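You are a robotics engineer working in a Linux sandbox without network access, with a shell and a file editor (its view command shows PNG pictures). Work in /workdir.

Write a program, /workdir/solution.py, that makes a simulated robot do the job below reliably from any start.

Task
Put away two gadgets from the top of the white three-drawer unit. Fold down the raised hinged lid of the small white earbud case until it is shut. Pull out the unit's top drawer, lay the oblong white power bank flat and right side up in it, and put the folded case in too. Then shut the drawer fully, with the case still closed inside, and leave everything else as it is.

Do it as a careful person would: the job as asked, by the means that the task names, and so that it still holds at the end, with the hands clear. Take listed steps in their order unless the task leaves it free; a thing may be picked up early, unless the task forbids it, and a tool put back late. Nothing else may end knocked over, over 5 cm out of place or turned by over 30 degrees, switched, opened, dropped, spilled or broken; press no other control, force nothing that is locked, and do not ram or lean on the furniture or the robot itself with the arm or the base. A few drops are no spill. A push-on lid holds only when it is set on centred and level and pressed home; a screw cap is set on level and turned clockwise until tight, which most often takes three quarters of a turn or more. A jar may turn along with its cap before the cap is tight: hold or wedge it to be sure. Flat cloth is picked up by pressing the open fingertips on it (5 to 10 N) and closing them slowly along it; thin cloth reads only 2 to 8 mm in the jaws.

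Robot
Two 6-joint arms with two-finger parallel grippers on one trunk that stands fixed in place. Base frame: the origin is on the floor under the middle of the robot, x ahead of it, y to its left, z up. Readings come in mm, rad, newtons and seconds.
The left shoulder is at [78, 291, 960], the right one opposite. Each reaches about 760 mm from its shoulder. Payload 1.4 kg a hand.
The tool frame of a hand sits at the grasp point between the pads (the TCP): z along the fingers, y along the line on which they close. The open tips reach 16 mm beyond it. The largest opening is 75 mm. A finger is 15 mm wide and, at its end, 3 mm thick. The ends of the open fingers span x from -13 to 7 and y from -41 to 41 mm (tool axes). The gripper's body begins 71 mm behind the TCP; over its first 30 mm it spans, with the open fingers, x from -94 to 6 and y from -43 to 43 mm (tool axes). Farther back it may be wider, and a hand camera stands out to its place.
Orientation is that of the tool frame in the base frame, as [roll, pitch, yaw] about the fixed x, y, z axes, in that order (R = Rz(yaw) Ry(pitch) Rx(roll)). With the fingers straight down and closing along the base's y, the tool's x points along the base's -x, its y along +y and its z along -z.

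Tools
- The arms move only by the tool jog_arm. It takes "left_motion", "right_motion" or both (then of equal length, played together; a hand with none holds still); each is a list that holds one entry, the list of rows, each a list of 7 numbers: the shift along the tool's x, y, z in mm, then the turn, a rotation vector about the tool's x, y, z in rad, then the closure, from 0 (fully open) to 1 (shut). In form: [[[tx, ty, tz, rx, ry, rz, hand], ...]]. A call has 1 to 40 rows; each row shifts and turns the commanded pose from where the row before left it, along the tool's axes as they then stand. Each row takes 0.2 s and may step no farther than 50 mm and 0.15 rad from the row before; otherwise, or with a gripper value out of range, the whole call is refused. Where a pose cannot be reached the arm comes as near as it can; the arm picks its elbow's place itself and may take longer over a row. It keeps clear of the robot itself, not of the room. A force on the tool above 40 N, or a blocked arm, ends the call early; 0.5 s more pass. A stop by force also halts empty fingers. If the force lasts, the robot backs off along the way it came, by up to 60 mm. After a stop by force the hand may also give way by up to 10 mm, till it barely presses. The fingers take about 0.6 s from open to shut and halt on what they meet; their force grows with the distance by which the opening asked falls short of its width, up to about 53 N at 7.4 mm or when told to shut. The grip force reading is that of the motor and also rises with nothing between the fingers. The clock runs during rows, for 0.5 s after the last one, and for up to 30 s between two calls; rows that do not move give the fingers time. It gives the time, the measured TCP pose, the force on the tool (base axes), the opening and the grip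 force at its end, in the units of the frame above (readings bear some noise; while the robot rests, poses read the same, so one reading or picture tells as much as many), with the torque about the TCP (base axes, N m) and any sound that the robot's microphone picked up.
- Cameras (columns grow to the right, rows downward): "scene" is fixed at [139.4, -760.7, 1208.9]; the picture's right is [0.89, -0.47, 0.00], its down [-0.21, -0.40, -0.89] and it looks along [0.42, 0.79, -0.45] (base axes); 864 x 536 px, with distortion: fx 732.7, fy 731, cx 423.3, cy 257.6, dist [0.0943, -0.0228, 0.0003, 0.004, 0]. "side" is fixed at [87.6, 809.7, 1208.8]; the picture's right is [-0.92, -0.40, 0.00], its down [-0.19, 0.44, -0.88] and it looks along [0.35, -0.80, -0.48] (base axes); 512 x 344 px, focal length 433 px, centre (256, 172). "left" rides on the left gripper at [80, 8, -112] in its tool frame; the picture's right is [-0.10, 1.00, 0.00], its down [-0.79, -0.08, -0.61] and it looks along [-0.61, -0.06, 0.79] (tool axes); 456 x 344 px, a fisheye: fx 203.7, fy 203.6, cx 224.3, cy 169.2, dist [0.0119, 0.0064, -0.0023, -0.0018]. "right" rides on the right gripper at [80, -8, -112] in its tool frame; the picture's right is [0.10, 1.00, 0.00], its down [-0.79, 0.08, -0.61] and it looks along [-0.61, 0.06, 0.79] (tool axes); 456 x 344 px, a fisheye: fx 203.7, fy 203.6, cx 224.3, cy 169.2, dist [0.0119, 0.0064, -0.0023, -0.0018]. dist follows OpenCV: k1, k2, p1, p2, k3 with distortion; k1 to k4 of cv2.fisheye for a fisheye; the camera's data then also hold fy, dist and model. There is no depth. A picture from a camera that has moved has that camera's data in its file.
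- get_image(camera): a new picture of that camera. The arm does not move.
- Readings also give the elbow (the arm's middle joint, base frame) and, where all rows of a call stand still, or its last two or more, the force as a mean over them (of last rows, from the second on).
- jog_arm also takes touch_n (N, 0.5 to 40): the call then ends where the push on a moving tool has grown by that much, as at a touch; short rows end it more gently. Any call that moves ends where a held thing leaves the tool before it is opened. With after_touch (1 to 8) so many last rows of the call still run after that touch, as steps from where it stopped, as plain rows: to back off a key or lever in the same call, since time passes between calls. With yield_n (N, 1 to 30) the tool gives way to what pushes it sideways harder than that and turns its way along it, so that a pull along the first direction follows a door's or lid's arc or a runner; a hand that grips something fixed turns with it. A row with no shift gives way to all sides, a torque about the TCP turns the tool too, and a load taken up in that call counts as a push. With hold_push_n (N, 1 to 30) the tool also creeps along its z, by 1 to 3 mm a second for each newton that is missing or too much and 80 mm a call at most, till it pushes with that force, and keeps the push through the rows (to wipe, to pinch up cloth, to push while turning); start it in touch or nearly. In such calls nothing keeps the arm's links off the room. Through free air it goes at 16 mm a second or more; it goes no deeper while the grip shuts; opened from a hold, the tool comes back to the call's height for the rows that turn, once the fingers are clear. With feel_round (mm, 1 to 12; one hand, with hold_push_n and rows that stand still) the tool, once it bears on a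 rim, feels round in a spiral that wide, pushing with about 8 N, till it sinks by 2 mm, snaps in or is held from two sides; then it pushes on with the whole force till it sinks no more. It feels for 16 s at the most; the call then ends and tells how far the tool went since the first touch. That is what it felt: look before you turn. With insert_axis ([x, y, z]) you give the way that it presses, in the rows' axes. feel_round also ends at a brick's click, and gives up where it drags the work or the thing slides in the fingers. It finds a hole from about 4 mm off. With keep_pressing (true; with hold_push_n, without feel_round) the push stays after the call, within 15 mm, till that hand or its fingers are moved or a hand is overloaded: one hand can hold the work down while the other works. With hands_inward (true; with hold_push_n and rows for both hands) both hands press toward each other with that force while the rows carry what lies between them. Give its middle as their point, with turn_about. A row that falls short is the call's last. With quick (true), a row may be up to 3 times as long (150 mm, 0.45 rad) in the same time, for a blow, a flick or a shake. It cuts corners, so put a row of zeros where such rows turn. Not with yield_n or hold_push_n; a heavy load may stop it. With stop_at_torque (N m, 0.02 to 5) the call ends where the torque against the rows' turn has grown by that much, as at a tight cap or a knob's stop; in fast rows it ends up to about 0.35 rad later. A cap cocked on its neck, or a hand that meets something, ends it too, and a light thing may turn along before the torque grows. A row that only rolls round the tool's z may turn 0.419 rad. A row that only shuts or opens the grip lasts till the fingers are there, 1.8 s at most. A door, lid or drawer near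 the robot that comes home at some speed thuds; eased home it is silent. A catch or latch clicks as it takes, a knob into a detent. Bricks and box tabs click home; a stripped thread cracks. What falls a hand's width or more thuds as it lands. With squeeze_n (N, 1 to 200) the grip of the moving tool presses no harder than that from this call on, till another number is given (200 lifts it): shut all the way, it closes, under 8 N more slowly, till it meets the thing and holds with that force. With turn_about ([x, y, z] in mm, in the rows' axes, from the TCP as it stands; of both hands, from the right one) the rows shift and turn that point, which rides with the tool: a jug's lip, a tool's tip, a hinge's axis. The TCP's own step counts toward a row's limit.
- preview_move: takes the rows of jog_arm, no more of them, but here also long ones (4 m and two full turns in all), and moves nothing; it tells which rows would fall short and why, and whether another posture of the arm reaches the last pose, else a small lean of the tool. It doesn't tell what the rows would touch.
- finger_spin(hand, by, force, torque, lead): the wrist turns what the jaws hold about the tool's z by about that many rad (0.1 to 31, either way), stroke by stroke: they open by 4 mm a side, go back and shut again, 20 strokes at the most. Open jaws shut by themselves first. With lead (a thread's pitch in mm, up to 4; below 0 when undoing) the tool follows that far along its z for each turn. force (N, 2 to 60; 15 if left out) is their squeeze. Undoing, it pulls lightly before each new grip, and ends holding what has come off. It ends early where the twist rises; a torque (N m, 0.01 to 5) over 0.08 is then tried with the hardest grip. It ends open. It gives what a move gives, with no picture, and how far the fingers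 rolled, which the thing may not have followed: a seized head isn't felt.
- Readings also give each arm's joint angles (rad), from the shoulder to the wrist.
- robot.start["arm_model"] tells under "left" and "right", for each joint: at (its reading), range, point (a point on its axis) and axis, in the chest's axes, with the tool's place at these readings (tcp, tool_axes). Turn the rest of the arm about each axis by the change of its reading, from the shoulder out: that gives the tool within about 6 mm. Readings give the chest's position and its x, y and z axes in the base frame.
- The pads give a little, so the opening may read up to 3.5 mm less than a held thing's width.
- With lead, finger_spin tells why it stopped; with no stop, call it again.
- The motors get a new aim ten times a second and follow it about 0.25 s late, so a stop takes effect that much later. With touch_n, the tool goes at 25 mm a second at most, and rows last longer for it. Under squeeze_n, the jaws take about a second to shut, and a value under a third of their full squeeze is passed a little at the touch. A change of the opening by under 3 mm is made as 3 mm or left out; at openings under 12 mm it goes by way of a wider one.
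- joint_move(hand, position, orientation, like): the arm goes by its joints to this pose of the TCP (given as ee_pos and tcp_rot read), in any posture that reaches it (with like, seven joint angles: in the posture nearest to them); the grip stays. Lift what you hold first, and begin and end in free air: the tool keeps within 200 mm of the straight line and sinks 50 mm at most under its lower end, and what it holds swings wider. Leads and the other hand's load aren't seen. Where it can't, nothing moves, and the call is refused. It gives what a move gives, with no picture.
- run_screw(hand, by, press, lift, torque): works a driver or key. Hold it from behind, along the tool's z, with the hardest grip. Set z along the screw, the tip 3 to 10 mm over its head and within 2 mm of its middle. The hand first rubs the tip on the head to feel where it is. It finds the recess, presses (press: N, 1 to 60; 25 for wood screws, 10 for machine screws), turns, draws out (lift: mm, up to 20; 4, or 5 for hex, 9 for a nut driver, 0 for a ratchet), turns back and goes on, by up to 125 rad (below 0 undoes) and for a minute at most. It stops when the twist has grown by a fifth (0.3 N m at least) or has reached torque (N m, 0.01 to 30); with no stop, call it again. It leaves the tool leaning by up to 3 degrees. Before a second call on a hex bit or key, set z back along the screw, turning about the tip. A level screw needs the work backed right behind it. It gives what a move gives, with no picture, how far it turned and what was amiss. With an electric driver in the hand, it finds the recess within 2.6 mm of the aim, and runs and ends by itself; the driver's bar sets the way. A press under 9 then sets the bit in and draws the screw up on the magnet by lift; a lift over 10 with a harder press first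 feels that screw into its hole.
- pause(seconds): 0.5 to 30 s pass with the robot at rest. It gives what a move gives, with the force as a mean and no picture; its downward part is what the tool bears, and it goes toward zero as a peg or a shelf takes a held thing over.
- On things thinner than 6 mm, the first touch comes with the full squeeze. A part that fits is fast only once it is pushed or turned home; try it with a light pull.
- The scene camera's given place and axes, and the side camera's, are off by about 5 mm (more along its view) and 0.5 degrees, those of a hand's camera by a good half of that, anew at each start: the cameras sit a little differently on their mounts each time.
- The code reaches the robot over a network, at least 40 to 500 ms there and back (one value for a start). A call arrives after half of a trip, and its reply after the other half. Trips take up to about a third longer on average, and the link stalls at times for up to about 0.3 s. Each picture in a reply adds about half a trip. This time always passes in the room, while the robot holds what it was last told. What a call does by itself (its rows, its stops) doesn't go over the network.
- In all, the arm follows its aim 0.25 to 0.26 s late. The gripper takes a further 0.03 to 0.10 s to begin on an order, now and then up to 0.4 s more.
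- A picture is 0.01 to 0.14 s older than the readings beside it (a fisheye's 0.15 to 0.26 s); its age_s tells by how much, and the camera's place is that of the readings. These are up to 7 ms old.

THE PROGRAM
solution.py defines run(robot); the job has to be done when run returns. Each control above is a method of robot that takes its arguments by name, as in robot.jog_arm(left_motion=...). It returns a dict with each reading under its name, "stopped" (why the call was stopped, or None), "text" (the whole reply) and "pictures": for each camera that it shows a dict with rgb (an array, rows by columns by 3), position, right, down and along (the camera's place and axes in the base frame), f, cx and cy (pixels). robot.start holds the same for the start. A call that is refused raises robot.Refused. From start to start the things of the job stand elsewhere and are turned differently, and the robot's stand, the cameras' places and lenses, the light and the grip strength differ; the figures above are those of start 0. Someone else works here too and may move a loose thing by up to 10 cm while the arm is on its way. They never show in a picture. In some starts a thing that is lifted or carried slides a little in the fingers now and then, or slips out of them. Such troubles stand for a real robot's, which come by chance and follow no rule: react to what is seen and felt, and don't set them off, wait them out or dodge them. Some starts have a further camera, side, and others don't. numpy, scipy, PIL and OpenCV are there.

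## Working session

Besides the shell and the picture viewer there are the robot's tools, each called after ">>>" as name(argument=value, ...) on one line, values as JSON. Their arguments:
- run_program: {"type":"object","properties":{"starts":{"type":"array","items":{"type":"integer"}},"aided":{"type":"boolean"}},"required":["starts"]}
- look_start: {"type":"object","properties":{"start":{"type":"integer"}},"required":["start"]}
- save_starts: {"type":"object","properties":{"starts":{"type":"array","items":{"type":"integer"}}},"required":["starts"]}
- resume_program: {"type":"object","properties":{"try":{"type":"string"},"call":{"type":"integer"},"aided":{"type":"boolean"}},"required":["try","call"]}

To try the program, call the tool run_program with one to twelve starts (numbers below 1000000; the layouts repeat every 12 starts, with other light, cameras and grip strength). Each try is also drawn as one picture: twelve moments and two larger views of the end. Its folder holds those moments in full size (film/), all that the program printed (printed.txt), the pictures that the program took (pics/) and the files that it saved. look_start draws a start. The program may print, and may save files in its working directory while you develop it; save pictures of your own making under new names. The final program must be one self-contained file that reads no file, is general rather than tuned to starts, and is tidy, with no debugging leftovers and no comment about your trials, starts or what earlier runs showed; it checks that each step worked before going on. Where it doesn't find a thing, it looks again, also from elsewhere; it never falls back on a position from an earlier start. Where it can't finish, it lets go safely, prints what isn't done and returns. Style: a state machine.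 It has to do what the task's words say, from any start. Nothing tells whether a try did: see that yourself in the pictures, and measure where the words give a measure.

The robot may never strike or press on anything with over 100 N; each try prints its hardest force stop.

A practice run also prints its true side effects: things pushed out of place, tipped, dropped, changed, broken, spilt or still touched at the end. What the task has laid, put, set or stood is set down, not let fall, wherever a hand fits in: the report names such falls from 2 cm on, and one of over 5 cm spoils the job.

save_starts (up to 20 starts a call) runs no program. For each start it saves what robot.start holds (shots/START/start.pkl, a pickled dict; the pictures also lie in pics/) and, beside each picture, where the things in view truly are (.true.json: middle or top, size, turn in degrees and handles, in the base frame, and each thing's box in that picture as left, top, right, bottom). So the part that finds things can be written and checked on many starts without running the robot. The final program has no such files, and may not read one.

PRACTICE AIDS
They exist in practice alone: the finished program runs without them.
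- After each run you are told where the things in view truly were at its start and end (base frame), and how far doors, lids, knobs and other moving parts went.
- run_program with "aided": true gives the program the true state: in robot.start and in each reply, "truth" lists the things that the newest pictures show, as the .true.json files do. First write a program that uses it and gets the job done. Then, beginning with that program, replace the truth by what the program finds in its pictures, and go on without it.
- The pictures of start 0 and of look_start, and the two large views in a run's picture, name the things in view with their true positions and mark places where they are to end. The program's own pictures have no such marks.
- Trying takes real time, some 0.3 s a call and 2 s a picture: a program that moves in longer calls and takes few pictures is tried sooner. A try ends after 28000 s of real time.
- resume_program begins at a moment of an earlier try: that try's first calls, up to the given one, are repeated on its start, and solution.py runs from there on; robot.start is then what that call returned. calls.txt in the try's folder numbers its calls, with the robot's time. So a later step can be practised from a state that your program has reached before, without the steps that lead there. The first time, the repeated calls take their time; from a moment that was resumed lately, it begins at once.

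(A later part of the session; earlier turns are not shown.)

```bash
cd /workdir; grep -v "^ look" runs/052_start78/log.txt | cut -c1-200 | head -230
```

```text
anchored [ 0.  0. -0.  0. -0. -0.]
anchored [0. 0. 0. 0. 0. 0.]
FIND_UNIT #6 t=455.9
SURVEY #9 t=467.9
   UNSEEN bank 5/4 [-208.6  -82.4  464. ] 1 0 [14. 85. 35.] true [-199.3  -75.2  464. ] 180 180 
   UNSEEN bank 3/2 [243.8  75.  700.1] 19 0 true [-199.3  -75.2  464. ] 180 180 
   UNSEEN bank 3/1 [243.8  75.  700.1] 19 0 true [-199.3  -75.2  464. ] 180 180 
   UNSEEN bank 6/3 [275.4  71.7 699.8] 4 0 down true [-199.3  -75.2  464. ] 180 180 
   UNSEEN bank 3/3 [  12.1 -150.8  700.4] -1 0 true [-199.3  -75.2  464. ] 180 180 
   UNSEEN bank 7/7 [275.9  60.9 699.9] 1 0 down true [-199.3  -75.2  464. ] 180 180 
   UNSEEN bank 11/3 [-191.5  -80.9  463.5] 1 0 down true [-199.3  -75.2  464. ] 180 180 
   seen bank 14/5 [-192.1  -71.2  463.3] 0 0 down true [-199.3  -75.2  464. ] 180 180 
   seen case 51/5 [ 48.8 -76.4 697.2] -4 0 true [ 46.5 -69.2 700. ] -4 0 -0.0
PICK #36 t=541.2
DRAW_NEAR #36 t=541.2
  plan left [-131.8  -55.8  482.2] yaw -90 lean 30 cant 0 -> [-97.3  -3.3 482.9] yaw -60 lean 30 cant 0
  drag right [-195.5  -76.4  485.5] yaw -75 lean -10 cant -20 way [60.3 -3.8  0. ] end [-131.7  -75. ] 0
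   UNSEEN bank 4/2 [-196.8  -66.8  464. ] -1 0 down true [-199.3  -75.2  464. ] 180 180 
>>> DRAW_NEAR: the power bank is not where it was
RECOVER #45 t=586.1
SURVEY #49 t=595.8
   UNSEEN bank 7/3 [-204.   -68.4  464. ] 0 0 [14. 85. 35.] true [-199.3  -75.2  464. ] 180 180 
   UNSEEN bank 6/3 [-204.2  -68.9  464. ] 0 0 [14. 85. 35.] true [-199.3  -75.2  464. ] 180 180 
   UNSEEN bank 7/3 [-204.   -68.4  464. ] 0 0 [14. 85. 35.] true [-199.3  -75.2  464. ] 180 180 
   UNSEEN bank 2/2 [ 14.6 -61.7 700. ] -5 0 true [-199.3  -75.2  464. ] 180 180 
   UNSEEN bank 10/5 [-205.8  -74.7  464.1] -2 0 [14. 85. 35.] true [-199.3  -75.2  464. ] 180 180 
   UNSEEN bank 9/3 [-205.7  -74.   464.1] -2 0 [14. 85. 35.] true [-199.3  -75.2  464. ] 180 180 
   UNSEEN bank 9/4 [-206.8  -74.6  464.1] -1 0 [14. 85. 35.] true [-199.3  -75.2  464. ] 180 180 
   UNSEEN bank 9/0 [272.9  81.  700. ] 11 0 down true [-199.3  -75.2  464. ] 180 180 
   UNSEEN bank 9/6 [-208.2  -74.1  464. ] -3 0 [14. 85. 35.] true [-199.3  -75.2  464. ] 180 180 
   UNSEEN bank 6/2 [-194.   -71.5  463.8] 0 0 down true [-199.3  -75.2  464. ] 180 180 
   UNSEEN bank 9/6 [-214.1 -101.2  464. ] 0 0 [14. 85. 35.] true [-199.3  -75.2  464. ] 180 180 
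   UNSEEN bank 8/6 [276.7  68.9 700.1] 17 0 down true [-199.3  -75.2  464. ] 180 180 
   UNSEEN bank 11/4 [-193.3  -80.1  463.5] -1 0 down true [-199.3  -75.2  464. ] 180 180 
   UNSEEN bank 11/10 [-193.4  -72.7  463.4] 0 0 down true [-199.3  -75.2  464. ] 180 180 
   UNSEEN bank 18/18 [-219.3  -68.2  464. ] 0 0 [14. 85. 35.] true [-199.3  -75.2  464. ] 180 180 
   seen bank 16/9 [-193.1  -74.8  462.4] 0 0 down true [-199.3  -75.2  464. ] 180 180 
   seen case 51/12 [ 48.6 -75.3 697.6] -4 0 true [ 46.5 -69.2 700. ] -4 0 -0.0
PICK #76 t=675.0
DRAW_NEAR #76 t=675.0
  plan left [-132.3  -55.8  481.3] yaw -90 lean 30 cant 0 -> [-98.   -3.3 482.9] yaw -60 lean 30 cant 0
  drag right [-194.6  -78.8  484.9] yaw -90 lean 0 cant -25 way [60.7 -0.2  0. ] end [-132.4  -75. ] 0
   seen bank 6/2 [-201.  -67.  464.] -1 0 down true [-199.3  -75.2  464. ] 180 180 
  gripped #86 t=714.7 [-191.   -74.9  524.4] F [-2.9, -0.5, 3.0] op 0.0 q3 1.04
>>> DRAW_NEAR: the right hand does not get to its place
RECOVER #92 t=730.5
SURVEY #96 t=739.6
   UNSEEN bank 5/3 [-209.7  -68.5  464. ] -1 0 [14. 85. 35.] true [-205.2  -73.8  464. ] 180 180 
   UNSEEN bank 5/2 [-209.6  -68.1  464. ] 0 0 [14. 85. 35.] true [-205.2  -73.8  464. ] 180 180 
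   UNSEEN bank 5/3 [-209.7  -68.5  464. ] -1 0 [14. 85. 35.] true [-205.2  -73.8  464. ] 180 180 
   UNSEEN bank 3/2 [ 14.4 -72.2 699.9] -4 0 true [-205.2  -73.8  464. ] 180 180 
   seen bank 14/5 [-212.6  -72.   464.3] -2 0 [14. 85. 35.] true [-205.2  -73.8  464. ] 180 180 
   UNSEEN case 15/2 [ 52.  -71.9 700.3] -3 0 true [ 46.5 -69.2 700. ] -4 0 -0.0
   UNSEEN case 15/4 [ 52.2 -75.2 700.2] -3 0 true [ 46.5 -69.2 700. ] -4 0 -0.0
   UNSEEN case 15/0 [ 51.7 -71.1 700.8] -4 0 true [ 46.5 -69.2 700. ] -4 0 -0.0
   UNSEEN case 15/6 [ 52.3 -70.7 700.4] -4 0 true [ 46.5 -69.2 700. ] -4 0 -0.0
   seen case 18/0 [ 50.2 -69.9 699.6] -5 0 true [ 46.5 -69.2 700. ] -4 0 -0.0
PICK #114 t=819.2
DRAW_NEAR #114 t=819.2
  plan left [-134.3  -71.9  495.7] yaw -92 lean 35 cant 0 -> [-100.8  -10.4  495.3] yaw -120 lean 35 cant 26
  drag right [-202.5  -76.   507.1] yaw -90 lean 0 cant -30 way [78.2 -3.  -0. ] end [-134.4  -75. ] -2
   UNSEEN bank 0/0 [-191.6  -56.7  463.6] -1 0 [14. 85. 35.] true [-205.2  -73.8  464. ] 180 180 
  gripped #124 t=857.6 [-207.7  -70.1  547.4] F [-3.0, -1.4, 3.7] op 0.0 q3 1.11
  entered #125 t=860.5 miss [1.5 1.4 0.5] F [-4.4, -1.8, 4.2] op 0.0 q3 0.91
SURVEY #130 t=881.7
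   UNSEEN bank 12/2 [-152.8  -62.2  464.5] -2 0 down true [-138.8  -69.9  464. ] 178 180 
   UNSEEN bank 12/3 [-152.8  -62.2  464.5] -2 0 down true [-138.8  -69.9  464. ] 178 180 
   UNSEEN bank 12/2 [-152.8  -62.2  464.5] -2 0 down true [-138.8  -69.9  464. ] 178 180 
   UNSEEN bank 12/3 [-152.8  -62.2  464.5] -2 0 down true [-138.8  -69.9  464. ] 178 180 
   seen bank 17/5 [-154.3  -62.4  464.6] -1 0 down true [-138.8  -69.9  464. ] 178 180 
   UNSEEN case 14/6 [ 52.  -72.7 700.5] -3 0 true [ 46.5 -69.2 700. ] -4 0 -0.0
   UNSEEN case 16/6 [ 52.2 -72.6 700.4] -3 0 true [ 46.5 -69.2 700. ] -4 0 -0.0
   UNSEEN case 14/0 [ 51.7 -72.2 700.6] -4 0 true [ 46.5 -69.2 700. ] -4 0 -0.0
   UNSEEN case 14/6 [ 51.8 -72.1 700.5] -4 0 true [ 46.5 -69.2 700. ] -4 0 -0.0
   UNSEEN case 15/3 [ 50.4 -70.  699.2] -4 0 true [ 46.5 -69.2 700. ] -4 0 -0.0
   UNSEEN case 18/6 [ 50.5 -70.4 699.1] -4 0 true [ 46.5 -69.2 700. ] -4 0 -0.0
   seen case 37/2 [ 49.5 -72.1 698.8] -5 0 true [ 46.5 -69.2 700. ] -4 0 -0.0
PICK #151 t=985.2
  plan right [-154.   -74.4  483.2] yaw 83 lean -5 cant -0 -> [ -82.  -108.5  482.6] yaw 135 lean -5 cant 0
   UNSEEN bank 4/0 [-139.1  -56.4  464.6] -4 0 down true [-138.8  -69.9  464. ] 178 180 
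>>> PICK: the power bank is not where it was
RECOVER #160 t=1014.5
SURVEY #164 t=1023.6
   UNSEEN bank 12/4 [-153.7  -63.3  464.6] -2 0 down true [-138.8  -69.9  464. ] 178 180 
   UNSEEN bank 12/4 [-153.6  -63.6  464.6] -2 0 down true [-138.8  -69.9  464. ] 178 180 
   UNSEEN bank 12/4 [-153.7  -63.3  464.6] -2 0 down true [-138.8  -69.9  464. ] 178 180 
   UNSEEN bank 12/4 [-153.6  -63.6  464.6] -2 0 down true [-138.8  -69.9  464. ] 178 180 
   seen bank 17/5 [-155.3  -63.9  464.7] -2 0 down true [-138.8  -69.9  464. ] 178 180 
   UNSEEN case 13/2 [ 52.7 -75.7 700.2] -3 0 true [ 46.5 -69.2 700. ] -4 0 -0.0
   UNSEEN case 13/7 [ 53.  -75.7 700. ] -3 0 true [ 46.5 -69.2 700. ] -4 0 -0.0
   UNSEEN case 17/1 [ 52.5 -70.9 700.3] -4 0 true [ 46.5 -69.2 700. ] -4 0 -0.0
   seen case 19/6 [ 52.8 -70.6 700.2] -4 0 true [ 46.5 -69.2 700. ] -4 0 -0.0
PICK #176 t=1066.7
  plan right [-155.2  -75.9  483.3] yaw 82 lean -5 cant -0 -> [ -81.9 -108.5  482.6] yaw 135 lean -5 cant 0
   seen bank 6/0 [-141.1  -52.5  464.2] -1 0 down true [-138.8  -69.9  464. ] 178 180 
   UNSEEN bank 2/0 [-137.   -50.5  463.7] 1 0 down true [-138.8  -69.9  464. ] 178 180 
>>> PICK: the power bank is not where it was
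RECOVER #186 t=1104.2
SURVEY #190 t=1113.7
   UNSEEN bank 12/2 [-153.4  -63.5  464.5] -3 0 down true [-138.8  -69.9  464. ] 178 180 
   UNSEEN bank 12/2 [-153.4  -63.2  464.6] -2 0 down true [-138.8  -69.9  464. ] 178 180 
   UNSEEN bank 12/2 [-153.4  -63.5  464.5] -3 0 down true [-138.8  -69.9  464. ] 178 180 
   UNSEEN bank 12/1 [-153.4  -63.2  464.6] -2 0 down true [-138.8  -69.9  464. ] 178 180 
   seen bank 17/7 [-155.1  -66.9  464.8] -2 0 down true [-138.8  -69.9  464. ] 178 180 
   UNSEEN case 13/2 [ 52.6 -75.8 700.1] -3 0 true [ 46.5 -69.2 700. ] -4 0 -0.0
   UNSEEN case 13/7 [ 52.8 -75.6 700. ] -3 0 true [ 46.5 -69.2 700. ] -4 0 -0.0
   UNSEEN case 17/3 [ 52.5 -70.5 700.4] -4 0 true [ 46.5 -69.2 700. ] -4 0 -0.0
   UNSEEN case 17/8 [ 52.7 -70.3 700.2] -4 0 true [ 46.5 -69.2 700. ] -4 0 -0.0
   seen case 21/0 [ 49.5 -70.1 699.9] -5 0 true [ 46.5 -69.2 700. ] -4 0 -0.0
PICK #208 t=1192.1
  plan left [-151.6  -45.9  482. ] yaw -110 lean 45 cant 0 -> [-96.3 -79.2 481.1] yaw -75 lean 45 cant 0
   seen bank 12/2 [-140.8  -70.6  463.8] -3 0 down true [-138.8  -69.9  464. ] 178 180 
   seen bank 10/4 [-140.3  -69.1  464. ] -2 0 down true [-138.8  -69.9  464. ] 178 180 
  entered #219 t=1221.3 miss [ 0.8 -0.1  0.6] F [-3.5, 2.0, 4.3] op 62.9 q3 0.99
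  gripped #220 t=1223.6 [-138.3  -56.5  466.8] F [0.4, -0.1, 2.1] op 34.7 q3 0.98
TURN_OVER #220 t=1223.6
  turn [-105.9   40.   661. ] yaw -0 lean 35 cant 0 [-40.9  40.  661. ] yaw -0 lean 35 cant 0 [-33.9  40.  757.4] yaw -0 lean 35 cant 0 [ 29.1  40.  755.4] yaw -0 lean 35 cant 0 [ 64.1  40.  723.4] ya
   !! 221 1227.0 None stopped in row 9 (left hand): the held thing left the tool; the commanded pose is now the measured one
>>> TURN_OVER: the left arm was stopped: stopped in row 9 (left hand): the held thing left the tool; the commanded pose is now the measured one
RECOVER #221 t=1227.0
SURVEY #225 t=1235.1
   UNSEEN bank 0/0 [-161.5  -39.5  464. ] -71 0 true [-168.    11.1  464. ] 210 180 
   UNSEEN bank 12/2 [-165.4   12.9  463.9] 30 0 down true [-168.    11.1  464. ] 210 180 
   UNSEEN bank 0/0 [-161.5  -39.5  464. ] -71 0 true [-168.    11.1  464. ] 210 180 
   UNSEEN bank 12/3 [-165.4   12.9  463.9] 30 0 down true [-168.    11.1  464. ] 210 180 
   UNSEEN bank 0/0 [-150.4  -37.4  463.9] -84 0 true [-168.    11.1  464. ] 210 180 
   seen bank 18/3 [-165.6    9.3  463.1] 30 0 down true [-168.    11.1  464. ] 210 180 
   seen case 59/2 [ 48.9 -74.1 697.9] -4 0 true [ 46.5 -69.2 700. ] -4 0 -0.0
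PICK #234 t=1255.7
  plan right [-154.9   -9.3  480.3] yaw 120 lean 45 cant 0 -> [-102.3   81.4  481.1] yaw 60 lean 45 cant 0
   UNSEEN bank 1/0 [-181.8   39.2  464.7] 29 0 down true [-168.    11.1  464. ] 210 180 
>>> PICK: the power bank is not where it was
RECOVER #243 t=1289.2
SURVEY #247 t=1298.1
   UNSEEN bank 12/4 [-183.8   21.2  464.4] 30 0 down true [-168.    11.1  464. ] 210 180 
   UNSEEN bank 12/4 [-184.3   22.2  464.3] 30 0 down true [-168.    11.1  464. ] 210 180 
   UNSEEN bank 12/4 [-183.8   21.2  464.4] 30 0 down true [-168.    11.1  464. ] 210 180 
   UNSEEN bank 12/3 [-184.3   22.2  464.3] 30 0 down true [-168.    11.1  464. ] 210 180 
   seen bank 23/9 [-185.7   16.9  465.6] 29 0 down true [-168.    11.1  464. ] 210 180 
   UNSEEN case 16/4 [ 52.6 -71.2 700.2] -3 0 true [ 46.5 -69.2 700. ] -4 0 -0.0
   UNSEEN case 16/6 [ 52.9 -71.3 700. ] -3 0 true [ 46.5 -69.2 700. ] -4 0 -0.0
   UNSEEN case 15/4 [ 52.4 -70.8 700.4] -4 0 true [ 46.5 -69.2 700. ] -4 0 -0.0
   UNSEEN case 14/5 [ 53.5 -55.6 700.3] -4 0 true [ 46.5 -69.2 700. ] -4 0 -0.0
   UNSEEN case 18/0 [ 49.6 -70.1 700. ] -5 0 true [ 46.5 -69.2 700. ] -4 0 -0.0
   UNSEEN case 17/4 [ 50.  -70.2 699.8] -5 0 true [ 46.5 -69.2 700. ] -4 0 -0.0
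   seen case 37/0 [ 48.8 -71.8 699.4] -5 0 true [ 46.5 -69.2 700. ] -4 0 -0.0
PICK #268 t=1402.1
DRAW_NEAR #268 t=1402.1
  plan right [-127.    31.8  484. ] yaw 101 lean 35 cant 0 -> [-132.3  100.6  482.4] yaw 75 lean 35 cant 0
  drag left [-202.2    5.4  488.5] yaw -90 lean 20 cant -25 way [50.6 33.1 -0. ] end [-135.1   50. ] 29
   seen bank 8/0 [-169.5   12.2  464.6] 30 0 down true [-168.    11.1  464. ] 210 180 
  gripped #275 t=1426.2 [-198.9    4.6  527.9] F [-3.1, 2.6, 4.6] op 0.0 q3 1.11
  entered #276 t=1429.1 miss [-0.1  0.9  0.3] F [-4.6, 2.4, 4.0] op 0.0 q3 0.83
SURVEY #280 t=1443.4
   UNSEEN bank 12/3 [-124.1   38.3  463.7] 17 0 down true [-127.3   37.6  464. ] 196 180 
   UNSEEN bank 12/2 [-124.2   38.3  463.7] 17 0 down true [-127.3   37.6  464. ] 196 180 
   UNSEEN bank 12/3 [-124.1   38.3  463.7] 17 0 down true [-127.3   37.6  464. ] 196 180 
   UNSEEN bank 12/3 [-124.2   38.3  463.7] 17 0 down true [-127.3   37.6  464. ] 196 180 
   seen bank 20/3 [-124.4   35.6  463.1] 16 0 down true [-127.3   37.6  464. ] 196 180 
   seen case 59/3 [ 49.  -73.4 697.9] -4 0 true [ 46.5 -69.2 700. ] -4 0 -0.0
PICK #289 t=1463.0
  plan right [-120.1   15.3  481. ] yaw 94 lean 40 cant 0 -> [-102.    81.9  481.8] yaw 60 lean 40 cant 0
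   UNSEEN bank 1/0 [-133.7   65.3  463.9] 16 0 down true [-127.3   37.6  464. ] 196 180 
>>> PICK: the power bank is not where it was
RECOVER #298 t=1494.3
SURVEY #302 t=1503.2
   UNSEEN bank 12/4 [-142.3   48.4  464.4] 16 0 down true [-127.3   37.6  464. ] 196 180 
   UNSEEN bank 12/4 [-142.4   49.   464.3] 16 0 down true [-127.3   37.6  464. ] 196 180 
   UNSEEN bank 12/4 [-142.3   48.4  464.4] 16 0 down true [-127.3   37.6  464. ] 196 180 
   UNSEEN bank 12/3 [-142.4   49.   464.3] 16 0 down true [-127.3   37.6  464. ] 196 180 
   seen bank 21/8 [-144.1   45.3  464.9] 16 0 down true [-127.3   37.6  464. ] 196 180 
   UNSEEN case 13/2 [ 52.5 -75.6 700.2] -3 0 true [ 46.5 -69.2 700. ] -4 0 -0.0
   UNSEEN case 15/4 [ 52.8 -71.8 700.2] -3 0 true [ 46.5 -69.2 700. ] -4 0 -0.0
   UNSEEN case 15/2 [ 52.1 -70.8 700.6] -4 0 true [ 46.5 -69.2 700. ] -4 0 -0.0
   UNSEEN case 14/4 [ 52.6 -70.6 700.4] -4 0 true [ 46.5 -69.2 700. ] -4 0 -0.0
   UNSEEN case 18/0 [ 49.5 -69.9 700. ] -5 0 true [ 46.5 -69.2 700. ] -4 0 -0.0
   UNSEEN case 18/2 [ 49.3 -70.  700. ] -5 0 true [ 46.5 -69.2 700. ] -4 0 -0.0
   seen case 39/2 [ 48.4 -71.4 699.8] -5 0 true [ 46.5 -69.2 700. ] -4 0 -0.0
PICK #323 t=1605.7
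  plan right [-139.1   25.   482.8] yaw 100 lean 40 cant -0 -> [-101.5   81.9  481.8] yaw 60 lean 40 cant 0
   UNSEEN bank 0/0 [-135.2   69.2  464. ] 15 0 down true [-127.3   37.6  464. ] 196 180 
   UNSEEN bank 0/0 [-132.8   69.3  463.7] 13 0 down true [-127.3   37.6  464. ] 196 180 
>>> PICK: the right hand does not get to its place
RECOVER #342 t=1658.9
SURVEY #346 t=1667.8
   UNSEEN bank 3/0 [-124.1   73.1  464. ] 11 0 [14. 85. 35.] true [-95.2  70.7 464. ] 190 180 
   UNSEEN bank 12/3 [-109.6   83.2  464.3] 10 0 down true [-95.2  70.7 464. ] 190 180 
   UNSEEN bank 3/0 [-124.1   73.1  464. ] 11 0 [14. 85. 35.] true [-95.2  70.7 464. ] 190 180 
   UNSEEN bank 12/2 [-109.6   83.2  464.3] 10 0 down true [-95.2  70.7 464. ] 190 180 
   seen bank 20/7 [-111.3   79.   465.2] 10 0 down true [-95.2  70.7 464. ] 190 180 
   UNSEEN case 16/1 [ 53.5 -71.2 700. ] -3 0 true [ 46.5 -69.2 700. ] -4 0 -0.0
   UNSEEN case 16/8 [ 53.4 -71.  700. ] -3 0 true [ 46.5 -69.2 700. ] -4 0 -0.0
   seen case 19/3 [ 52.9 -70.3 700.3] -4 0 true [ 46.5 -69.2 700. ] -4 0 -0.0
PICK #358 t=1710.3
  plan right [-109.9   58.5  483. ] yaw 82 lean 40 cant -0 -> [-101.   -18.1  481.8] yaw 60 lean 40 cant 0
   seen bank 11/0 [-96.5  93.7 466.6] 9 0 down true [-95.2  70.7 464. ] 190 180 
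   UNSEEN bank 1/0 [-96.4 106.7 465.3] 7 0 down true [-95.2  70.7 464. ] 190 180 
>>> PICK: the power bank is not where it was
RECOVER #368 t=1732.2
SURVEY #372 t=1741.7
   UNSEEN bank 12/3 [-108.7   81.9  464.4] 11 0 down true [-95.2  70.7 464. ] 190 180 
   UNSEEN bank 11/3 [-108.7   81.6  464.4] 11 0 down true [-95.2  70.7 464. ] 190 180 
   UNSEEN bank 12/3 [-108.7   81.9  464.4] 11 0 down true [-95.2  70.7 464. ] 190 180 
   UNSEEN bank 11/6 [-108.7   81.6  464.4] 11 0 down true [-95.2  70.7 464. ] 190 180 
   seen bank 20/7 [-110.7   79.2  464.8] 10 0 down true [-95.2  70.7 464. ] 190 180 
   UNSEEN case 15/1 [ 53.  -71.1 700.2] -3 0 true [ 46.5 -69.2 700. ] -4 0 -0.0
   UNSEEN case 15/4 [ 53.3 -71.2 700.1] -3 0 true [ 46.5 -69.2 700. ] -4 0 -0.0
   UNSEEN case 14/0 [ 52.7 -70.8 700.3] -4 0 true [ 46.5 -69.2 700. ] -4 0 -0.0
   UNSEEN case 14/6 [ 52.9 -70.7 700.2] -4 0 true [ 46.5 -69.2 700. ] -4 0 -0.0
   UNSEEN case 17/0 [ 49.7 -70.6 699.7] -5 0 true [ 46.5 -69.2 700. ] -4 0 -0.0
   UNSEEN case 18/9 [ 49.8 -70.5 699.7] -5 0 true [ 46.5 -69.2 700. ] -4 0 -0.0
   seen case 37/1 [ 48.8 -71.7 699.4] -5 0 true [ 46.5 -69.2 700. ] -4 0 -0.0
PICK #393 t=1842.9
DRAW_NEAR #393 t=1842.9
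  plan left [-98.6  18.8 483.7] yaw -74 lean 30 cant 0 -> [-119.7  -81.4  482.9] yaw -75 lean 30 cant 0
  drag right [-123.8  122.5  487.2] yaw 90 lean 40 cant -15 way [ 16.1 -79.2  -0. ] end [-94.7   0. ] 10
   UNSEEN bank 4/1 [-95.2  98.2 463.7] 10 0 down true [-95.2  70.7 464. ] 190 180 
  gripped #404 t=1878.9 [-121.2  132.1  528.7] F [-2.5, -3.1, 3.8] op 0.0 q3 1.14
  entered #405 t=1881.8 miss [-1.2  2.8  1.4] F [-3.6, -3.0, 5.0] op 0.0 q3 0.92
SURVEY #409 t=1897.5
   UNSEEN bank 11/4 [-93.9   5.9 464.3] 19 0 down true [-95.2  70.7 464. ] 190 180 
   UNSEEN bank 11/4 [-93.7   5.8 464.2] 19 0 down true [-95.2  70.7 464. ] 190 180 
   UNSEEN bank 11/4 [-93.9   5.9 464.3] 19 0 down true [-95.2  70.7 464. ] 190 180 
   UNSEEN bank 11/6 [-93.7   5.8 464.2] 19 0 down true [-95.2  70.7 464. ] 190 180 
   seen bank 21/7 [-95.6   3.1 464.8] 19 0 down true [-95.2  70.7 464. ] 190 180 
   UNSEEN case 14/2 [ 53.8 -62.3 699.9] -3 0 true [ 46.5 -69.2 700. ] -4 0 -0.0
   UNSEEN case 15/3 [ 53.1 -70.5 700. ] -3 0 true [ 46.5 -69.2 700. ] -4 0 -0.0
   UNSEEN case 15/2 [ 52.6 -70.1 700.4] -4 0 true [ 46.5 -69.2 700. ] -4 0 -0.0
   UNSEEN case 15/6 [ 53.  -70.1 700.2] -4 0 true [ 46.5 -69.2 700. ] -4 0 -0.0
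   UNSEEN case 17/0 [ 49.6 -70.2 700. ] -6 0 true [ 46.5 -69.2 700. ] -4 0 -0.0
```

```bash
cd /workdir && grep "^ look" runs/052_start78/log.txt | cut -c1-150 | head -48; cat src/g_eyes.py
```

```text
 look#12 right share 0.71 n 77 d [-2.9 -4.2 -0.3] [-0.   0.8  0.9] slide 229.9 true 229.6
 look#15 right share 0.92 n 52 d [-2.2  0.8 10.8] [-0.4 -1.7  0.1] slide 229.9 true 229.6
 look#18 right share 0.57 n 79 d [-2.3  6.8  8.2] [1.2 0.9 0.6] slide 226.5 true 229.6
 look#21 right share 0.73 n 112 d [ 5.6 -0.9  6.4] [ 0.1  0.1 -0.4] slide 220.6 true 229.6
 look#27 left share 0.88 n 78 d [-3.5 -5.  -5.5] [-1.7  0.1 -2.8] slide 222.2 true 229.6
 look#30 left share 0.80 n 71 d [-1.7 -2.4  0.4] [0.7 0.4 0.7] slide 222.2 true 229.6
 look#33 left share 0.80 n 45 d [ 5.1 -2.3 -0.4] [-0.2 -0.4 -0.7] slide 223.4 true 229.6
 look#36 left share 0.78 n 124 d [0.8 6.9 1.9] [ 0.4 -0.2  0.4] slide 223.4 true 229.6
 look#42 right share 0.76 n 59 d [3.5 2.8 1.1] [-0.6 -0.3 -0.2] slide 223.0 true 229.6
 look#45 right share 1.00 n 6 d [0.  0.3 0.1] [0.  0.1 0.1] slide 223.0 true 229.6
 look#52 right share 0.76 n 65 d [ 2.1  2.  -3.4] [ 0.1 -0.   0.3] slide 226.4 true 229.6
 look#55 right share 0.85 n 72 d [-0.8 -4.3 -2. ] [ 0.9 -0.2  0.1] slide 226.4 true 229.6
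 look#58 right share 0.56 n 62 d [-0.5  1.4  1.1] [-0.3  0.3  0. ] slide 226.2 true 229.6
 look#61 right share 0.74 n 120 d [-0.5 -0.7  6. ] [-0.4  0.4 -0.1] slide 224.0 true 229.6
 look#67 left share 0.90 n 84 d [-0.5 -0.7 -0.1] [-0.2  0.2 -0.2] slide 224.5 true 229.6
 look#70 left share 0.78 n 72 d [-0.7 -1.9 -0.5] [ 0.5 -0.   0.3] slide 224.5 true 229.6
 look#73 left share 0.77 n 45 d [ 2.9 -1.  -0.1] [-0.1 -0.4 -0.3] slide 224.9 true 229.6
 look#76 left share 0.78 n 120 d [-0.4  2.5  1. ] [0.2 0.1 0.1] slide 224.8 true 229.6
 look#82 right share 0.97 n 37 d [ 1.3  0.3 -0.7] [-0.2 -0.5 -0.2] slide 224.4 true 229.6
 look#85 right share 1.00 n 3 d [0. 0. 0.] [ 0. -0.  0.] slide 224.4 true 229.6
 look#99 right share 0.79 n 63 d [ 2.   2.9 -3.9] [ 0.1 -0.   0.2] slide 230.2 true 234.3
 look#102 right share 0.85 n 71 d [-2.8 -3.3 -1.1] [ 0.8 -0.1  0.1] slide 230.2 true 234.3
 look#105 right share 0.53 n 57 d [0.1 1.2 1.7] [-0.3  0.2 -0.1] slide 229.6 true 234.3
 look#108 right share 0.73 n 118 d [ 0.  -0.9  3.3] [-0.1  0.2  0.1] slide 228.2 true 234.3
 look#114 left share 0.87 n 76 d [-0.7 -0.4 -1. ] [-0.2  0.3 -0.2] slide 228.8 true 234.3
 look#120 right share 0.96 n 55 d [ 1.8  3.9 -2.6] [-0.2  0.  -0.6] slide 228.6 true 234.3
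 look#123 right share 1.00 n 6 d [ 0.8 -0.5  0.3] [-0.1  0.1  0.1] slide 228.6 true 234.3
 look#133 right share 0.66 n 72 d [ 3.5  1.3 -1.8] [-0.1 -0.1  0.6] slide 229.4 true 234.2
 look#136 right share 0.83 n 71 d [-1.6 -2.5  0.4] [ 0.5 -0.3  0.1] slide 229.4 true 234.2
 look#139 right share 0.57 n 56 d [0.2 1.  0.9] [-0.3  0.2 -0.1] slide 229.3 true 234.2
 look#142 right share 0.71 n 120 d [-0.7 -0.9  3. ] [-0.2  0.2  0.1] slide 227.9 true 234.2
 look#148 left share 0.87 n 77 d [0.6 0.  0. ] [-0.1  0.  -0.1] slide 228.9 true 234.2
 look#151 left share 0.78 n 71 d [-2.2 -1.5 -0.8] [0.4 0.  0.5] slide 228.9 true 234.2
 look#157 right share 0.76 n 65 d [ 0.4  0.8 -0.9] [ 0.5 -0.1  0.1] slide 228.4 true 234.2
 look#160 right share 1.00 n 2 d [0.7 0.5 0.3] [ 0.1 -0.1  0. ] slide 228.4 true 234.2
 look#167 right share 0.70 n 67 d [ 1.   3.9 -2.6] [-0.7 -0.  -0.4] slide 230.7 true 234.2
 look#170 right share 0.80 n 71 d [-2.3 -2.2 -0.3] [ 0.6 -0.2  0.3] slide 230.7 true 234.2
 look#173 right share 0.57 n 54 d [-0.2  0.7  0.8] [-0.3  0.3 -0.2] slide 230.3 true 234.2
 look#176 right share 0.74 n 117 d [-1.1 -0.2  2.7] [-0.3  0.2  0. ] slide 228.8 true 234.2
 look#179 right share 0.77 n 64 d [ 1.3  0.4 -1.5] [ 0.7 -0.2  0.2] slide 228.4 true 234.2
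 look#182 right share 1.00 n 2 d [0. 0. 0.] [0. 0. 0.] slide 228.4 true 234.2
 look#186 right share 0.00 n 0 d [ 0.4  0.3 -0.1] [ 0.1 -0.1  0. ] slide 228.4 true 234.2
 look#193 right share 0.72 n 66 d [ 1.1  3.4 -2.2] [-0.6 -0.1 -0.4] slide 230.6 true 234.2
 look#196 right share 0.82 n 71 d [-1.8 -3.3 -1.6] [0.7 0.1 0.4] slide 230.6 true 234.2
 look#199 right share 0.56 n 53 d [-0.1  1.   1.3] [-0.3  0.2 -0.3] slide 230.2 true 234.2
 look#202 right share 0.73 n 117 d [-0.6 -1.2  2.5] [-0.1  0.3  0.1] slide 228.7 true 234.2
 look#208 left share 0.88 n 78 d [ 2.7 -0.1  0.9] [-0.2 -0.3 -0.4] slide 229.4 true 234.2
 look#211 left share 0.81 n 42 d [ 6.7 -1.2  0.4] [-0.6  0.1 -0.1] slide 229.1 true 234.2


# ---------------------------------------------------------------- looking

class Eyes:
    """The cameras, and what they have shown of the unit."""

    def __init__(self, robot, arms):
        self.robot, self.arms = robot, arms
        self.slide, self.slide_doubt = 6.0, 10.0        # how far the top drawer is out
        self.fixed = {}                                 # pose of each fixed camera in the unit's frame

    def doubt(self, by):
        """Let the next look correct the drawer's place by about so many mm."""
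        self.slide_doubt = max(self.slide_doubt, by)

    def picture(self, camera):
        return View(self.robot.get_image(camera=camera)['pictures'][camera])

    def find_unit(self, views):
        """Place the robot and the fixed cameras in the unit's frame."""
        def unit(value):
            return pose((*value[:2], 0), about(Z, value[2]))

        def scene(value):
            cameras = [view.pose @ nudge(six) for view, six in zip(views.values(), value[4:].reshape(-1, 6))]
            return unit_edges(value[3]), inverse(unit(value)) @ cameras

        xs, ys, yaws = np.arange(320, 761, 8.0), np.arange(-344, 345, 8.0), rad(np.arange(-39, 40, 3))
        model, fits = unit_edges(self.slide), []
        level = model[np.abs(model[:, ALONG] @ Z) < 0.5][::2]
        doubts = [[5] * 3 + [rad(3 if view.fisheye else 0.4)] * 3 for view in views.values()]
        spread = variances(15, 15, rad(3), self.slide_doubt, *doubts)
        for view in views.values():
            total, count = view.sweep(level, xs, ys, yaws, view.blur(4, (xs.mean(), 0, TOP_Z)))
            k, i, j = np.unravel_index((total / (count + 30)).argmax(), total.shape)
            for dx, dy in ((0, 0), (-16, 0), (16, 0), (0, -16), (0, 16)):
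                guess = xs[i] + dx, ys[j] + dy, yaws[k], self.slide
                expected = placed(model, unit(guess))
                aims = [(NONE, each.aim(expected) if each.fisheye else NONE) for each in views.values()]
                fits.append(fit_edges(list(views.values()), scene, np.r_[guess, 0 * np.ravel(aims)], spread,
                                      (12, 10, 8, 6, 4, 3, 2, 2), np.r_[guess, np.ravel(aims)], unit_boxes(self.slide)))
        fit = max(fits, key=lambda fit: fit.share)
        if fit.share < 0.55 or fit.counts.sum() < 60:
            raise Trouble('the drawer unit was not found')
        self.slide, self.slide_doubt = fit.value[3], 6.0
        for (name, view), camera in zip(views.items(), scene(fit.value)[1]):
            if not view.fisheye:
                self.fixed[name] = self.fit_fixed(view, camera)
        for arm in self.arms:
            arm.base = inverse(unit(fit.value))

    def fit_fixed(self, view, camera):
        """The pose of a fixed camera. Several tilts are tried, as the edges of the top are easily mixed up."""
        model, blocks = unit_edges(self.slide), unit_boxes(self.slide)
        fits = [fit_edges([view], lambda value: (model, [camera @ nudge(value)]), np.zeros(6),
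                          variances([8] * 3, [rad(0.7)] * 3), (4, 3, 2, 2), np.r_[NONE, tilt * X], blocks)
                for tilt in rad(np.arange(-1, 1.1, 0.25))]
        return camera @ nudge(max(fits, key=lambda fit: fit.merit).value)

    def look_fixed(self):
        views = []
        for name, camera in self.fixed.items():
            views.append(self.picture(name))
            views[-1].pose = camera
        return views

    def look(self, arm):
        """A picture from the hand. The unit's edges in it tell where the hand and the drawer truly are."""
        arm.rest()
        view = self.picture(arm.name)
        if arm.closure == 0:
            self.fit_mount(arm, view)
        view.blank_gripper(arm.mount, arm.opening)

        def scene(value):
            return unit_edges(value[15]), [arm.chain(arm.angles, value[:15])[0] @ arm.mount]

        moved = np.inf if arm.last_look is None else np.abs(arm.angles - arm.last_look).sum()
        kept = np.r_[np.ones(9), np.full(6, np.exp(-moved / 0.5))]
        prior, spread = np.r_[kept * arm.errors, self.slide], variances(np.zeros(15), self.slide_doubt)
        new_flex = variances(np.zeros(9), np.sqrt(1.02 - kept[9:] ** 2) * FLEX)
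        spread[:15, :15] = arm.spread * np.outer(kept, kept) + new_flex
        start, blocks = prior.copy(), unit_boxes(self.slide)
        if arm.last_look is None:
            view.pose = scene(prior)[1][0]
            flex = arm.mount @ pose(NONE, turn(view.aim(unit_edges(self.slide), blocks))) @ inverse(arm.mount)
            start[9:15] = np.r_[flex[:3, 3], turn_vector(flex[:3, :3])]
        seeds = [((), 0), ((10, 8, 6), 0), ((20, 18, 14, 10, 7), 0)]        # reaches in pixels, shift of the drawer
        if self.slide_doubt > 5:
            seeds += [((), k * self.slide_doubt) for k in (-3, -2, -1, 1, 2, 3)]
        fits = [fit_edges([view], scene, prior, spread, (*wide, 5, 4, 3, 2, 2), start + shift * np.eye(16)[15], blocks)
                for wide, shift in seeds]
        fit = max(fits, key=lambda fit: fit.merit)
        if fit.share > 0.4 and fit.counts.sum() > 25:
            arm.errors, arm.spread, arm.last_look = fit.value[:15], fit.spread[:15, :15], arm.angles
            self.slide, self.slide_doubt = fit.value[15], max(np.sqrt(fit.spread[15, 15]), 1.0)
        view.pose = arm.pose @ arm.mount
        return view

    @staticmethod
    def fit_mount(arm, view):
        """Learn from the open fingers how the camera sits on the hand."""
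        model = finger_edges(FULL_OPENING)
        fit = fit_edges([view], lambda six: (model, [arm.given_mount @ nudge(six)]), *arm.mount_errors, (7, 5, 3, 2))
        if fit.share > 0.4:
            arm.mount_errors = fit.value, fit.spread

    def fit_gadget(self, gadget, views):
        """The gadget as it best fits the pictures near where it is thought to be, and the evidence for it."""
        def scene(value):
            cameras = [view.pose @ pose((*shift, 0)) for view, shift in zip(views, value[7:].reshape(-1, 2))]
            return placed(gadget.edges(gadget.lid and value[6]), gadget.frame @ nudge(value)), cameras

        prior = np.r_[np.zeros(6), gadget.lid, np.zeros(2 * len(views))]
        spread = variances((4, 4, 1.5), (0.005, 0.005, 0.1), rad(12), [1.2] * 2 * len(views))
        fit = fit_edges(views, scene, prior, spread, (4, 3, 3, 2, 2), blocks=unit_boxes(self.slide))
        evidence = np.maximum(fit.found - 0.45 * fit.counts, 0).sum()
        if gadget.face_down:                    # the bare outline fits the other face as well
            evidence /= 2
        return evidence, replace(gadget, frame=gadget.frame @ nudge(fit.value), lid=gadget.lid and fit.value[6])

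    def search(self, gadget, views, low, high):
        """Sightings of the gadget in its posture within a level rectangle, with the evidence for each."""
        xs, ys = (np.arange(low[k], high[k] + 3, 3.0) for k in (0, 1))
        middle, yaws = np.add(low, high) / 2, rad(np.arange(-90, 270 if gadget.lid else 90, 6))
        model, score, sightings = placed(gadget.edges(gadget.lid), pose(middle * Z)), 0, []
        for view in views:
            total, count = view.sweep(model, xs, ys, yaws, view.blur(1.5, middle), unit_boxes(self.slide))
            score = score + total / (count + 15)
        for _ in range(4):
            k, i, j = np.unravel_index(score.argmax(), score.shape)
            score[:, max(i - 3, 0):i + 4, max(j - 3, 0):j + 4] = -1
            guess = replace(gadget, frame=pose((xs[i], ys[j], middle[2]), about(Z, yaws[k])))
            sightings.append(self.fit_gadget(guess, views))
        return sightings

    def search_near(self, postures, views):
        middle = np.r_[postures[0].frame[:2, 3], FLOOR_Z if postures[0].in_drawer else TOP_Z]
        low, high = middle - 30 * (X + Y), middle + 30 * (X + Y)
        return [sighting for posture in postures for sighting in self.search(posture, views, low, high)]

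    def search_all(self, postures, views):
        sightings = []
        for posture in postures:
            if not posture.standing:
                sightings += self.search(posture, views, (0, -HALF_WIDTH, TOP_Z), (DEPTH - 40, HALF_WIDTH, TOP_Z))
            if self.slide > 60:
                margin = posture.size[0] / 2 - 2
                front, half = TUB_X - self.slide + margin, INNER_HALF - margin
                sightings += self.search(posture, views, (front, -half, FLOOR_Z), (80, half, FLOOR_Z))
        return sightings

    @staticmethod
    def believe(gadget, sightings, least):
        """Take over the best sighting, if there is enough evidence for it and little for anything else."""
        evidence, best = max(sightings, key=lambda sighting: sighting[0])
        rival = max((more for more, other in sightings if other.unlike(best)), default=0)
        if evidence < max(least, 1.4 * rival):
            return False
        if gadget.frame is not None and not best.lid and dot(best.frame[:3, 0], gadget.frame[:3, 0]) < 0:
            best.frame = best.frame @ pose(NONE, about(Z, np.pi))
        gadget.frame, gadget.lid, gadget.face_down, gadget.axes = best.frame, best.lid, best.face_down, best.axes
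        return True

    def find(self, gadget, views):
        """Search for the gadget where it was, then everywhere."""
        least, postures = 13 if gadget.shape is BANK else 18, gadget.postures()
        return (gadget.frame is not None and self.believe(gadget, self.search_near(postures, views), least)
                or self.believe(gadget, self.search_all(postures, views), least))
```

```bash
cd /workdir && cat dev/t_look.py | head -60; ls runs/052_start78/pics | sed -n 1,400p | grep png | tr '\n' ' ' | cut -c1-2600; cat src/c_view.py | sed -n 1,200p
```

```text
exec(open('/workdir/dev/core.py').read())
for i in (0,1,2,3,5,7):
    st=start(i); r=Fake(st); r.pause=lambda **k:st; r.get_image=lambda camera:st
    arms=[Arm(r,n) for n in('left','right')]; e=Eyes(r,arms); t=time.time()
    e.find_unit({n:View(st['pictures'][n]) for n in('scene','side')}); print(i,inverse(arms[0].base)[:3,3],round(e.slide,1),round(time.time()-t,1))
    for a in arms:
        t=time.time(); b=a.pose
        try: v=e.look(a)
        except Trouble as x: print(x); continue
        print('  ',a.name,round(v.fit.share,2),v.fit.count,a.pose[:3,3]-b[:3,3],np.degrees(a.errors[:6]),a.errors[6:12],a.mount_errors[0][:3],np.degrees(a.mount_errors[0][3:]),round(e.slide,1),round(time.time()-t,1))
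218_scene.png 219_left.png 220_right.png 223_scene.png 229_right.png 232_right.png 236_right.png 239_right.png 246_left.png 249_left.png 252_left.png 256_left.png 263_right.png 266_right.png 274_right.png 277_right.png 280_right.png 283_right.png 290_left.png 293_left.png 296_left.png 300_left.png 306_right.png 310_right.png 324_right.png 328_right.png 331_right.png 334_right.png 341_left.png 348_right.png 351_right.png 361_right.png 365_right.png 368_right.png 371_right.png 378_left.png 381_left.png 388_right.png 391_right.png 398_right.png 401_right.png 404_right.png 408_right.png 411_right.png 414_right.png 418_right.png 425_right.png 429_right.png 432_right.png 435_right.png 442_left.png 445_left.png 448_left.png 452_left.png 462_left.png 465_left.png 469_left.png 475_right.png 478_right.png 485_right.png 488_right.png 491_right.png 495_right.png 501_left.png 504_left.png 508_left.png 511_left.png 520_left.png 523_left.png 526_left.png 532_right.png 536_right.png 543_right.png 546_right.png 549_right.png 552_right.png 559_left.png 562_left.png 568_right.png 571_right.png 575_right.png 589_right.png 592_right.png 595_right.png 598_right.png 601_right.png 604_right.png 608_right.png 616_right.png 619_right.png 622_right.png 625_right.png 631_left.png 635_left.png 641_right.png 645_right.png 654_right.png 657_right.png 660_right.png 664_right.png 670_left.png 673_left.png 676_left.png 679_left.png 683_left.png 689_left.png 692_left.png 706_left.png 709_left.png 712_left.png 716_left.png 723_left.png 726_left.png 730_left.png 734_left.png 740_left.png 744_left.png 748_left.png 759_left.png 762_left.png 769_right.png 773_right.png 780_right.png 783_right.png 787_right.png 790_right.png 796_left.png 799_left.png 805_right.png 809_right.png 823_right.png 826_right.png 829_right.png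 832_right.png 838_left.png 841_left.png 848_right.png 852_right.png 865_right.png 868_right.png 871_right.png 874_right.png 881_left.png 884_left.png 888_left.png 898_left.png 905_right.png 909_right.png 916_right.png 919_right.png 

# ---------------------------------------------------------------- pictures

def sample(image, pixels):
    flat = pixels.reshape(-1, pixels.shape[-2], 2).astype(np.float32)
    values = cv2.remap(image, flat[..., 0], flat[..., 1], cv2.INTER_LINEAR)
    return values.reshape(pixels.shape[:-1] + image.shape[2:])


class View:
    """One picture, with the pose of its camera and a mask of the pixels that count."""

    def __init__(self, picture):
        self.lens = picture
        axes = np.array([picture['right'], picture['down'], picture['along']], float).T
        self.pose = pose(picture['position'], Rotation.from_matrix(axes).as_matrix())
        grey = np.log(np.asarray(picture['rgb'], np.float32).mean(2) + 8)
        self.grey = cv2.GaussianBlur(grey, (0, 0), 0.8)
        self.mask = np.zeros(grey.shape, np.float32)
        self.mask[3:-3, 3:-3] = 1
        self.fisheye = picture.get('model') == 'fisheye'
        if self.fisheye:
            rows, columns = np.indices(grey.shape)
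            self.mask[np.hypot(columns - picture['cx'], rows - picture['cy']) > 1.05 * picture['f']] = 0

    @property
    def eye(self):
        return self.pose[:3, 3]

    def blur(self, length, point):
        """So many mm at a point, in pixels."""
        return length * self.lens['f'] / norm(self.eye - point)

    def project(self, points, camera=None):
        camera = self.pose if camera is None else camera
        x, y, z = np.moveaxis((points - camera[:3, 3]) @ camera[:3, :3], -1, 0)
        k = [*self.lens.get('dist', ()), 0, 0, 0, 0, 0]
        if self.fisheye:
            r = np.hypot(x, y) + 1e-9
            angle = np.arctan2(r, z)
            scale = angle * np.polyval([k[3], k[2], k[1], k[0], 1], np.minimum(angle, 1.5) ** 2) / r
            u, v = x * scale, y * scale
        else:
            u, v = (np.clip(w / np.maximum(z, 1e-3), -1.2, 1.2) for w in (x, y))
            r = u * u + v * v
            scale = np.polyval([k[4], k[1], k[0], 1], r)
            u, v = (u * scale + 2 * k[2] * u * v + k[3] * (r + 2 * u * u),
                    v * scale + 2 * k[3] * u * v + k[2] * (r + 2 * v * v))
        return np.stack([u * self.lens['f'] + self.lens['cx'],
                         v * self.lens.get('fy', self.lens['f']) + self.lens['cy']], -1)

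    def blank(self, corners, camera=None, margin=3):
        """Take a convex body out of the pixels that count."""
        corners = np.asarray(corners, float)
        points = np.vstack([corners + (corner - corners) * share for corner in corners for share in (0, 0.35)])
        hull = cv2.convexHull(np.round(self.project(points, camera)).astype(np.int32))
        cv2.fillConvexPoly(self.mask, hull, 0)
        cv2.polylines(self.mask, [hull], True, 0, 2 * margin + 1)

    def blank_gripper(self, mount, opening):
        finger = np.array([(7, 0, 17), (-4, 0, 17), (7, 3, 17), (7, 22, -45), (7, 23, -71), (7, 0, -71), (-75, 0, -62)])
        for side in (-1, 1):
            self.blank((finger + Y * opening / 2) * (1, side, 1), mount)
        self.blank(list(product((7,), (-20, opening / 2 + 23), (-61, -75))), mount)
        self.blank(list(product((7, -94), (-60, 60), (-73, -130))), mount)

    def trace(self, model, blocks=(), camera=None):
        """Where the model's edges fall in the picture, the way they get darker, and which show."""
        camera = self.pose if camera is None else camera
        points, across, shows = silhouette(model, camera[:3, 3])
        for box in blocks:
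            shows &= ~box.hides(points, camera[:3, 3])
        pixels = self.project(points, camera)
        along = normed(self.project(points + model[:, ALONG], camera) - pixels)
        darker = along[:, ::-1] * (-1, 1)
        outward = np.sign(dot(self.project(points + across, camera) - pixels, darker))
        darker *= np.where(model[:, SIGN] < 0, -outward, outward)[:, None]
        return pixels, darker, shows & (sample(self.mask, pixels) > 0.99)

    def seek(self, pixels, darker, either, reach):
        """The best step in brightness near each pixel: how far off it lies, and its weight."""
        steps = np.arange(-reach - 1, reach + 1.1, 0.5)
        line = pixels[:, None] + darker[:, None] * steps[:, None]
        left, middle, right = (sample(self.grey, line + darker[:, None, ::-1] * (-k, k)) for k in (-1.5, 0, 1.5))
        profile, askew, steps = (left + middle + right) / 3, np.abs(left - right)[:, 2:-2] / 3, steps[2:-2]
        slope = profile[:, :-2] - profile[:, 2:]
        slope[either] = np.abs(slope[either])
        before, peak, after = slope[:, :-2], slope[:, 1:-1], slope[:, 2:]
        offset = steps + 0.25 * np.clip((before - after) / np.minimum(before - 2 * peak + after, -1e-6), -1, 1)
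        peak = np.where(peak >= np.maximum(np.maximum(before, after), np.maximum(3 * askew, 0.012)), peak, 0)
        best = np.arange(len(peak)), np.argmax(peak * np.exp(-0.85 * (steps / reach) ** 2), 1)
        return offset[best], np.minimum(peak[best] / 0.035, 1)

    def slopes(self, blur):
        """For each pixel the way in which the picture darkens across the nearest edge, if that is near and clear."""
        grey = cv2.GaussianBlur(self.grey, (0, 0), 0.5 * blur)
        slope = -np.dstack([cv2.Sobel(grey, -1, 1, 0), cv2.Sobel(grey, -1, 0, 1)]) / 8
        size, way, pixels = norm(slope), normed(slope), np.dstack(np.indices(grey.shape)[::-1])
        crest = size >= np.maximum(np.maximum(sample(size, pixels + way), sample(size, pixels - way)), 0.003)
        distance, nearest = cv2.distanceTransformWithLabels(np.uint8(~crest), cv2.DIST_L2, 5,
                                                            labelType=cv2.DIST_LABEL_PIXEL)
        fading = np.exp(-0.125 * (distance / blur) ** 2) * self.mask
        return (slope / (size + 0.005)[..., None])[crest][nearest - 1] * fading[..., None]

    def sweep(self, model, xs, ys, yaws, blur, blocks=()):
        """How well the upright model fits at each place and yaw: the sum of its edges, and their number."""
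        step, slopes = xs[1] - xs[0], self.slopes(blur)
        points = model[:, POINT] + normed(model[:, OUT]) * model[:, RADIUS, None]
        pad = int(norm(points[:, :2]).max() / step) + 2
        wide = np.meshgrid(*(v[0] + step * np.arange(-pad, len(v) + pad) for v in (xs, ys)), indexing='ij')
        kinds, kind_of = np.unique(np.c_[np.round(points[:, 2]), model[:, 3:]], axis=0, return_inverse=True)
        total, count = np.zeros((2, len(yaws), len(xs), len(ys)), np.float32)
        for height in np.unique(kinds[:, 0]):
            plane = np.dstack([*wide, np.full_like(wide[0], height)])
            pixels, sight = self.project(plane), normed(self.eye - plane).astype(np.float32)
            slope, valid = sample(slopes, pixels), sample(self.mask, pixels) > 0.99
            for box in blocks:
                valid &= ~box.hides(plane, self.eye)
            darker = np.dstack([dot(self.project(plane + axis) - pixels, slope) for axis in EYE])
            sideways, strength = np.cross(sight, normed(darker).astype(np.float32)), dot(slope, slope)
            for k, (i, yaw) in product(np.flatnonzero(kinds[:, 0] == height), enumerate(yaws)):
                spin = about(Z, yaw).astype(np.float32)
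                along, out, seen, hidden = kinds[k, 1:13].reshape(4, 3).astype(np.float32) @ spin.T
                shows = valid & (sight @ seen >= 0) & (sight @ hidden <= 0)
                fit = sideways @ along * np.where(sight @ np.cross(out, along) < 0, -1, 1)
                fit = strength * (fit ** 2 / (1.01 - (sight @ along) ** 2)) ** 2 * (shows & (fit * kinds[k, -1] >= 0))
                for a, b in np.round(points[kind_of.ravel() == k] @ spin[:2].T / step).astype(int) + pad:
                    total[i] += fit[a:a + len(xs), b:b + len(ys)]
                    count[i] += shows[a:a + len(xs), b:b + len(ys)]
        return total, count

    def aim(self, model, blocks=(), limit=rad(10), step=rad(0.7)):
        """The turn of the camera about its own axes that best lays the model on the picture."""
        _, darker, shows = self.trace(model, blocks)
        rays = carry(inverse(self.pose), silhouette(model, self.eye)[0][shows])
        angles, slopes, best = np.arange(-limit, limit + step / 2, step), self.slopes(1.5), (-1, NONE)
        for roll in angles[::2]:
            turns = np.array(list(product(angles, angles, [roll])))
            fit = dot(sample(slopes, self.project(rays @ turn(turns), pose())), darker[shows])
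            fit = (np.maximum(fit, 0) ** 2).sum(1)
            best = max(best, (fit.max(), turns[fit.argmax()]), key=lambda item: item[0])
        return best[1]


@dataclass
class Fit:
    value: np.ndarray
    spread: np.ndarray      # covariance
    counts: np.ndarray      # edge points in view, for each picture
    found: np.ndarray       # those that lie where the model has them
    stray: float            # a price for straying from the prior

    @property
    def share(self):
        return self.found.sum() / max(self.counts.sum(), 1)

    @property
    def merit(self):
        return self.found.sum() - self.stray


def fit_edges(views, scene, prior, spread, reaches, start=None, blocks=()):
    """Least-squares fit of a model to the pictures. scene(value) gives the model and the cameras' poses."""
    root = np.linalg.cholesky(spread)
    state = np.zeros(len(prior)) if start is None else np.linalg.solve(root, start - prior)
    for reach in reaches:
        scenes = [scene(prior + root @ (state + 1e-3 * step)) for step in (0 * state, *np.eye(len(state)))]
        normal, pull, (found, counts) = np.eye(len(state)), -state, np.zeros((2, len(views)))
        for k, view in enumerate(views):
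            pixels, darker, shows = view.trace(scenes[0][0], blocks, scenes[0][1][k])
            if not shows.any():
                continue
            pixels, darker = pixels[shows], darker[shows]
            offset, weight = view.seek(pixels, darker, scenes[0][0][shows, SIGN] == 0, reach)
            moved = [view.project(silhouette(model[shows], cameras[k][:3, 3])[0], cameras[k])
                     for model, cameras in scenes[1:]]
            slopes = dot(np.array(moved) - pixels, darker) / 1e-3
            found[k], counts[k] = weight[np.abs(offset) < 1.2].sum(), len(pixels)
            weight = weight / (1 + (offset / (0.3 * reach)) ** 2)
            normal, pull = normal + (slopes * weight) @ slopes.T, pull + slopes @ (weight * offset)
        state = state + np.linalg.solve(normal, pull)
    return Fit(prior + root @ state, root @ inverse(normal) @ root.T, counts, found, state @ state / 2)


def variances(*sigmas):
    return np.diag(np.hstack(sigmas).astype(float) ** 2)
```

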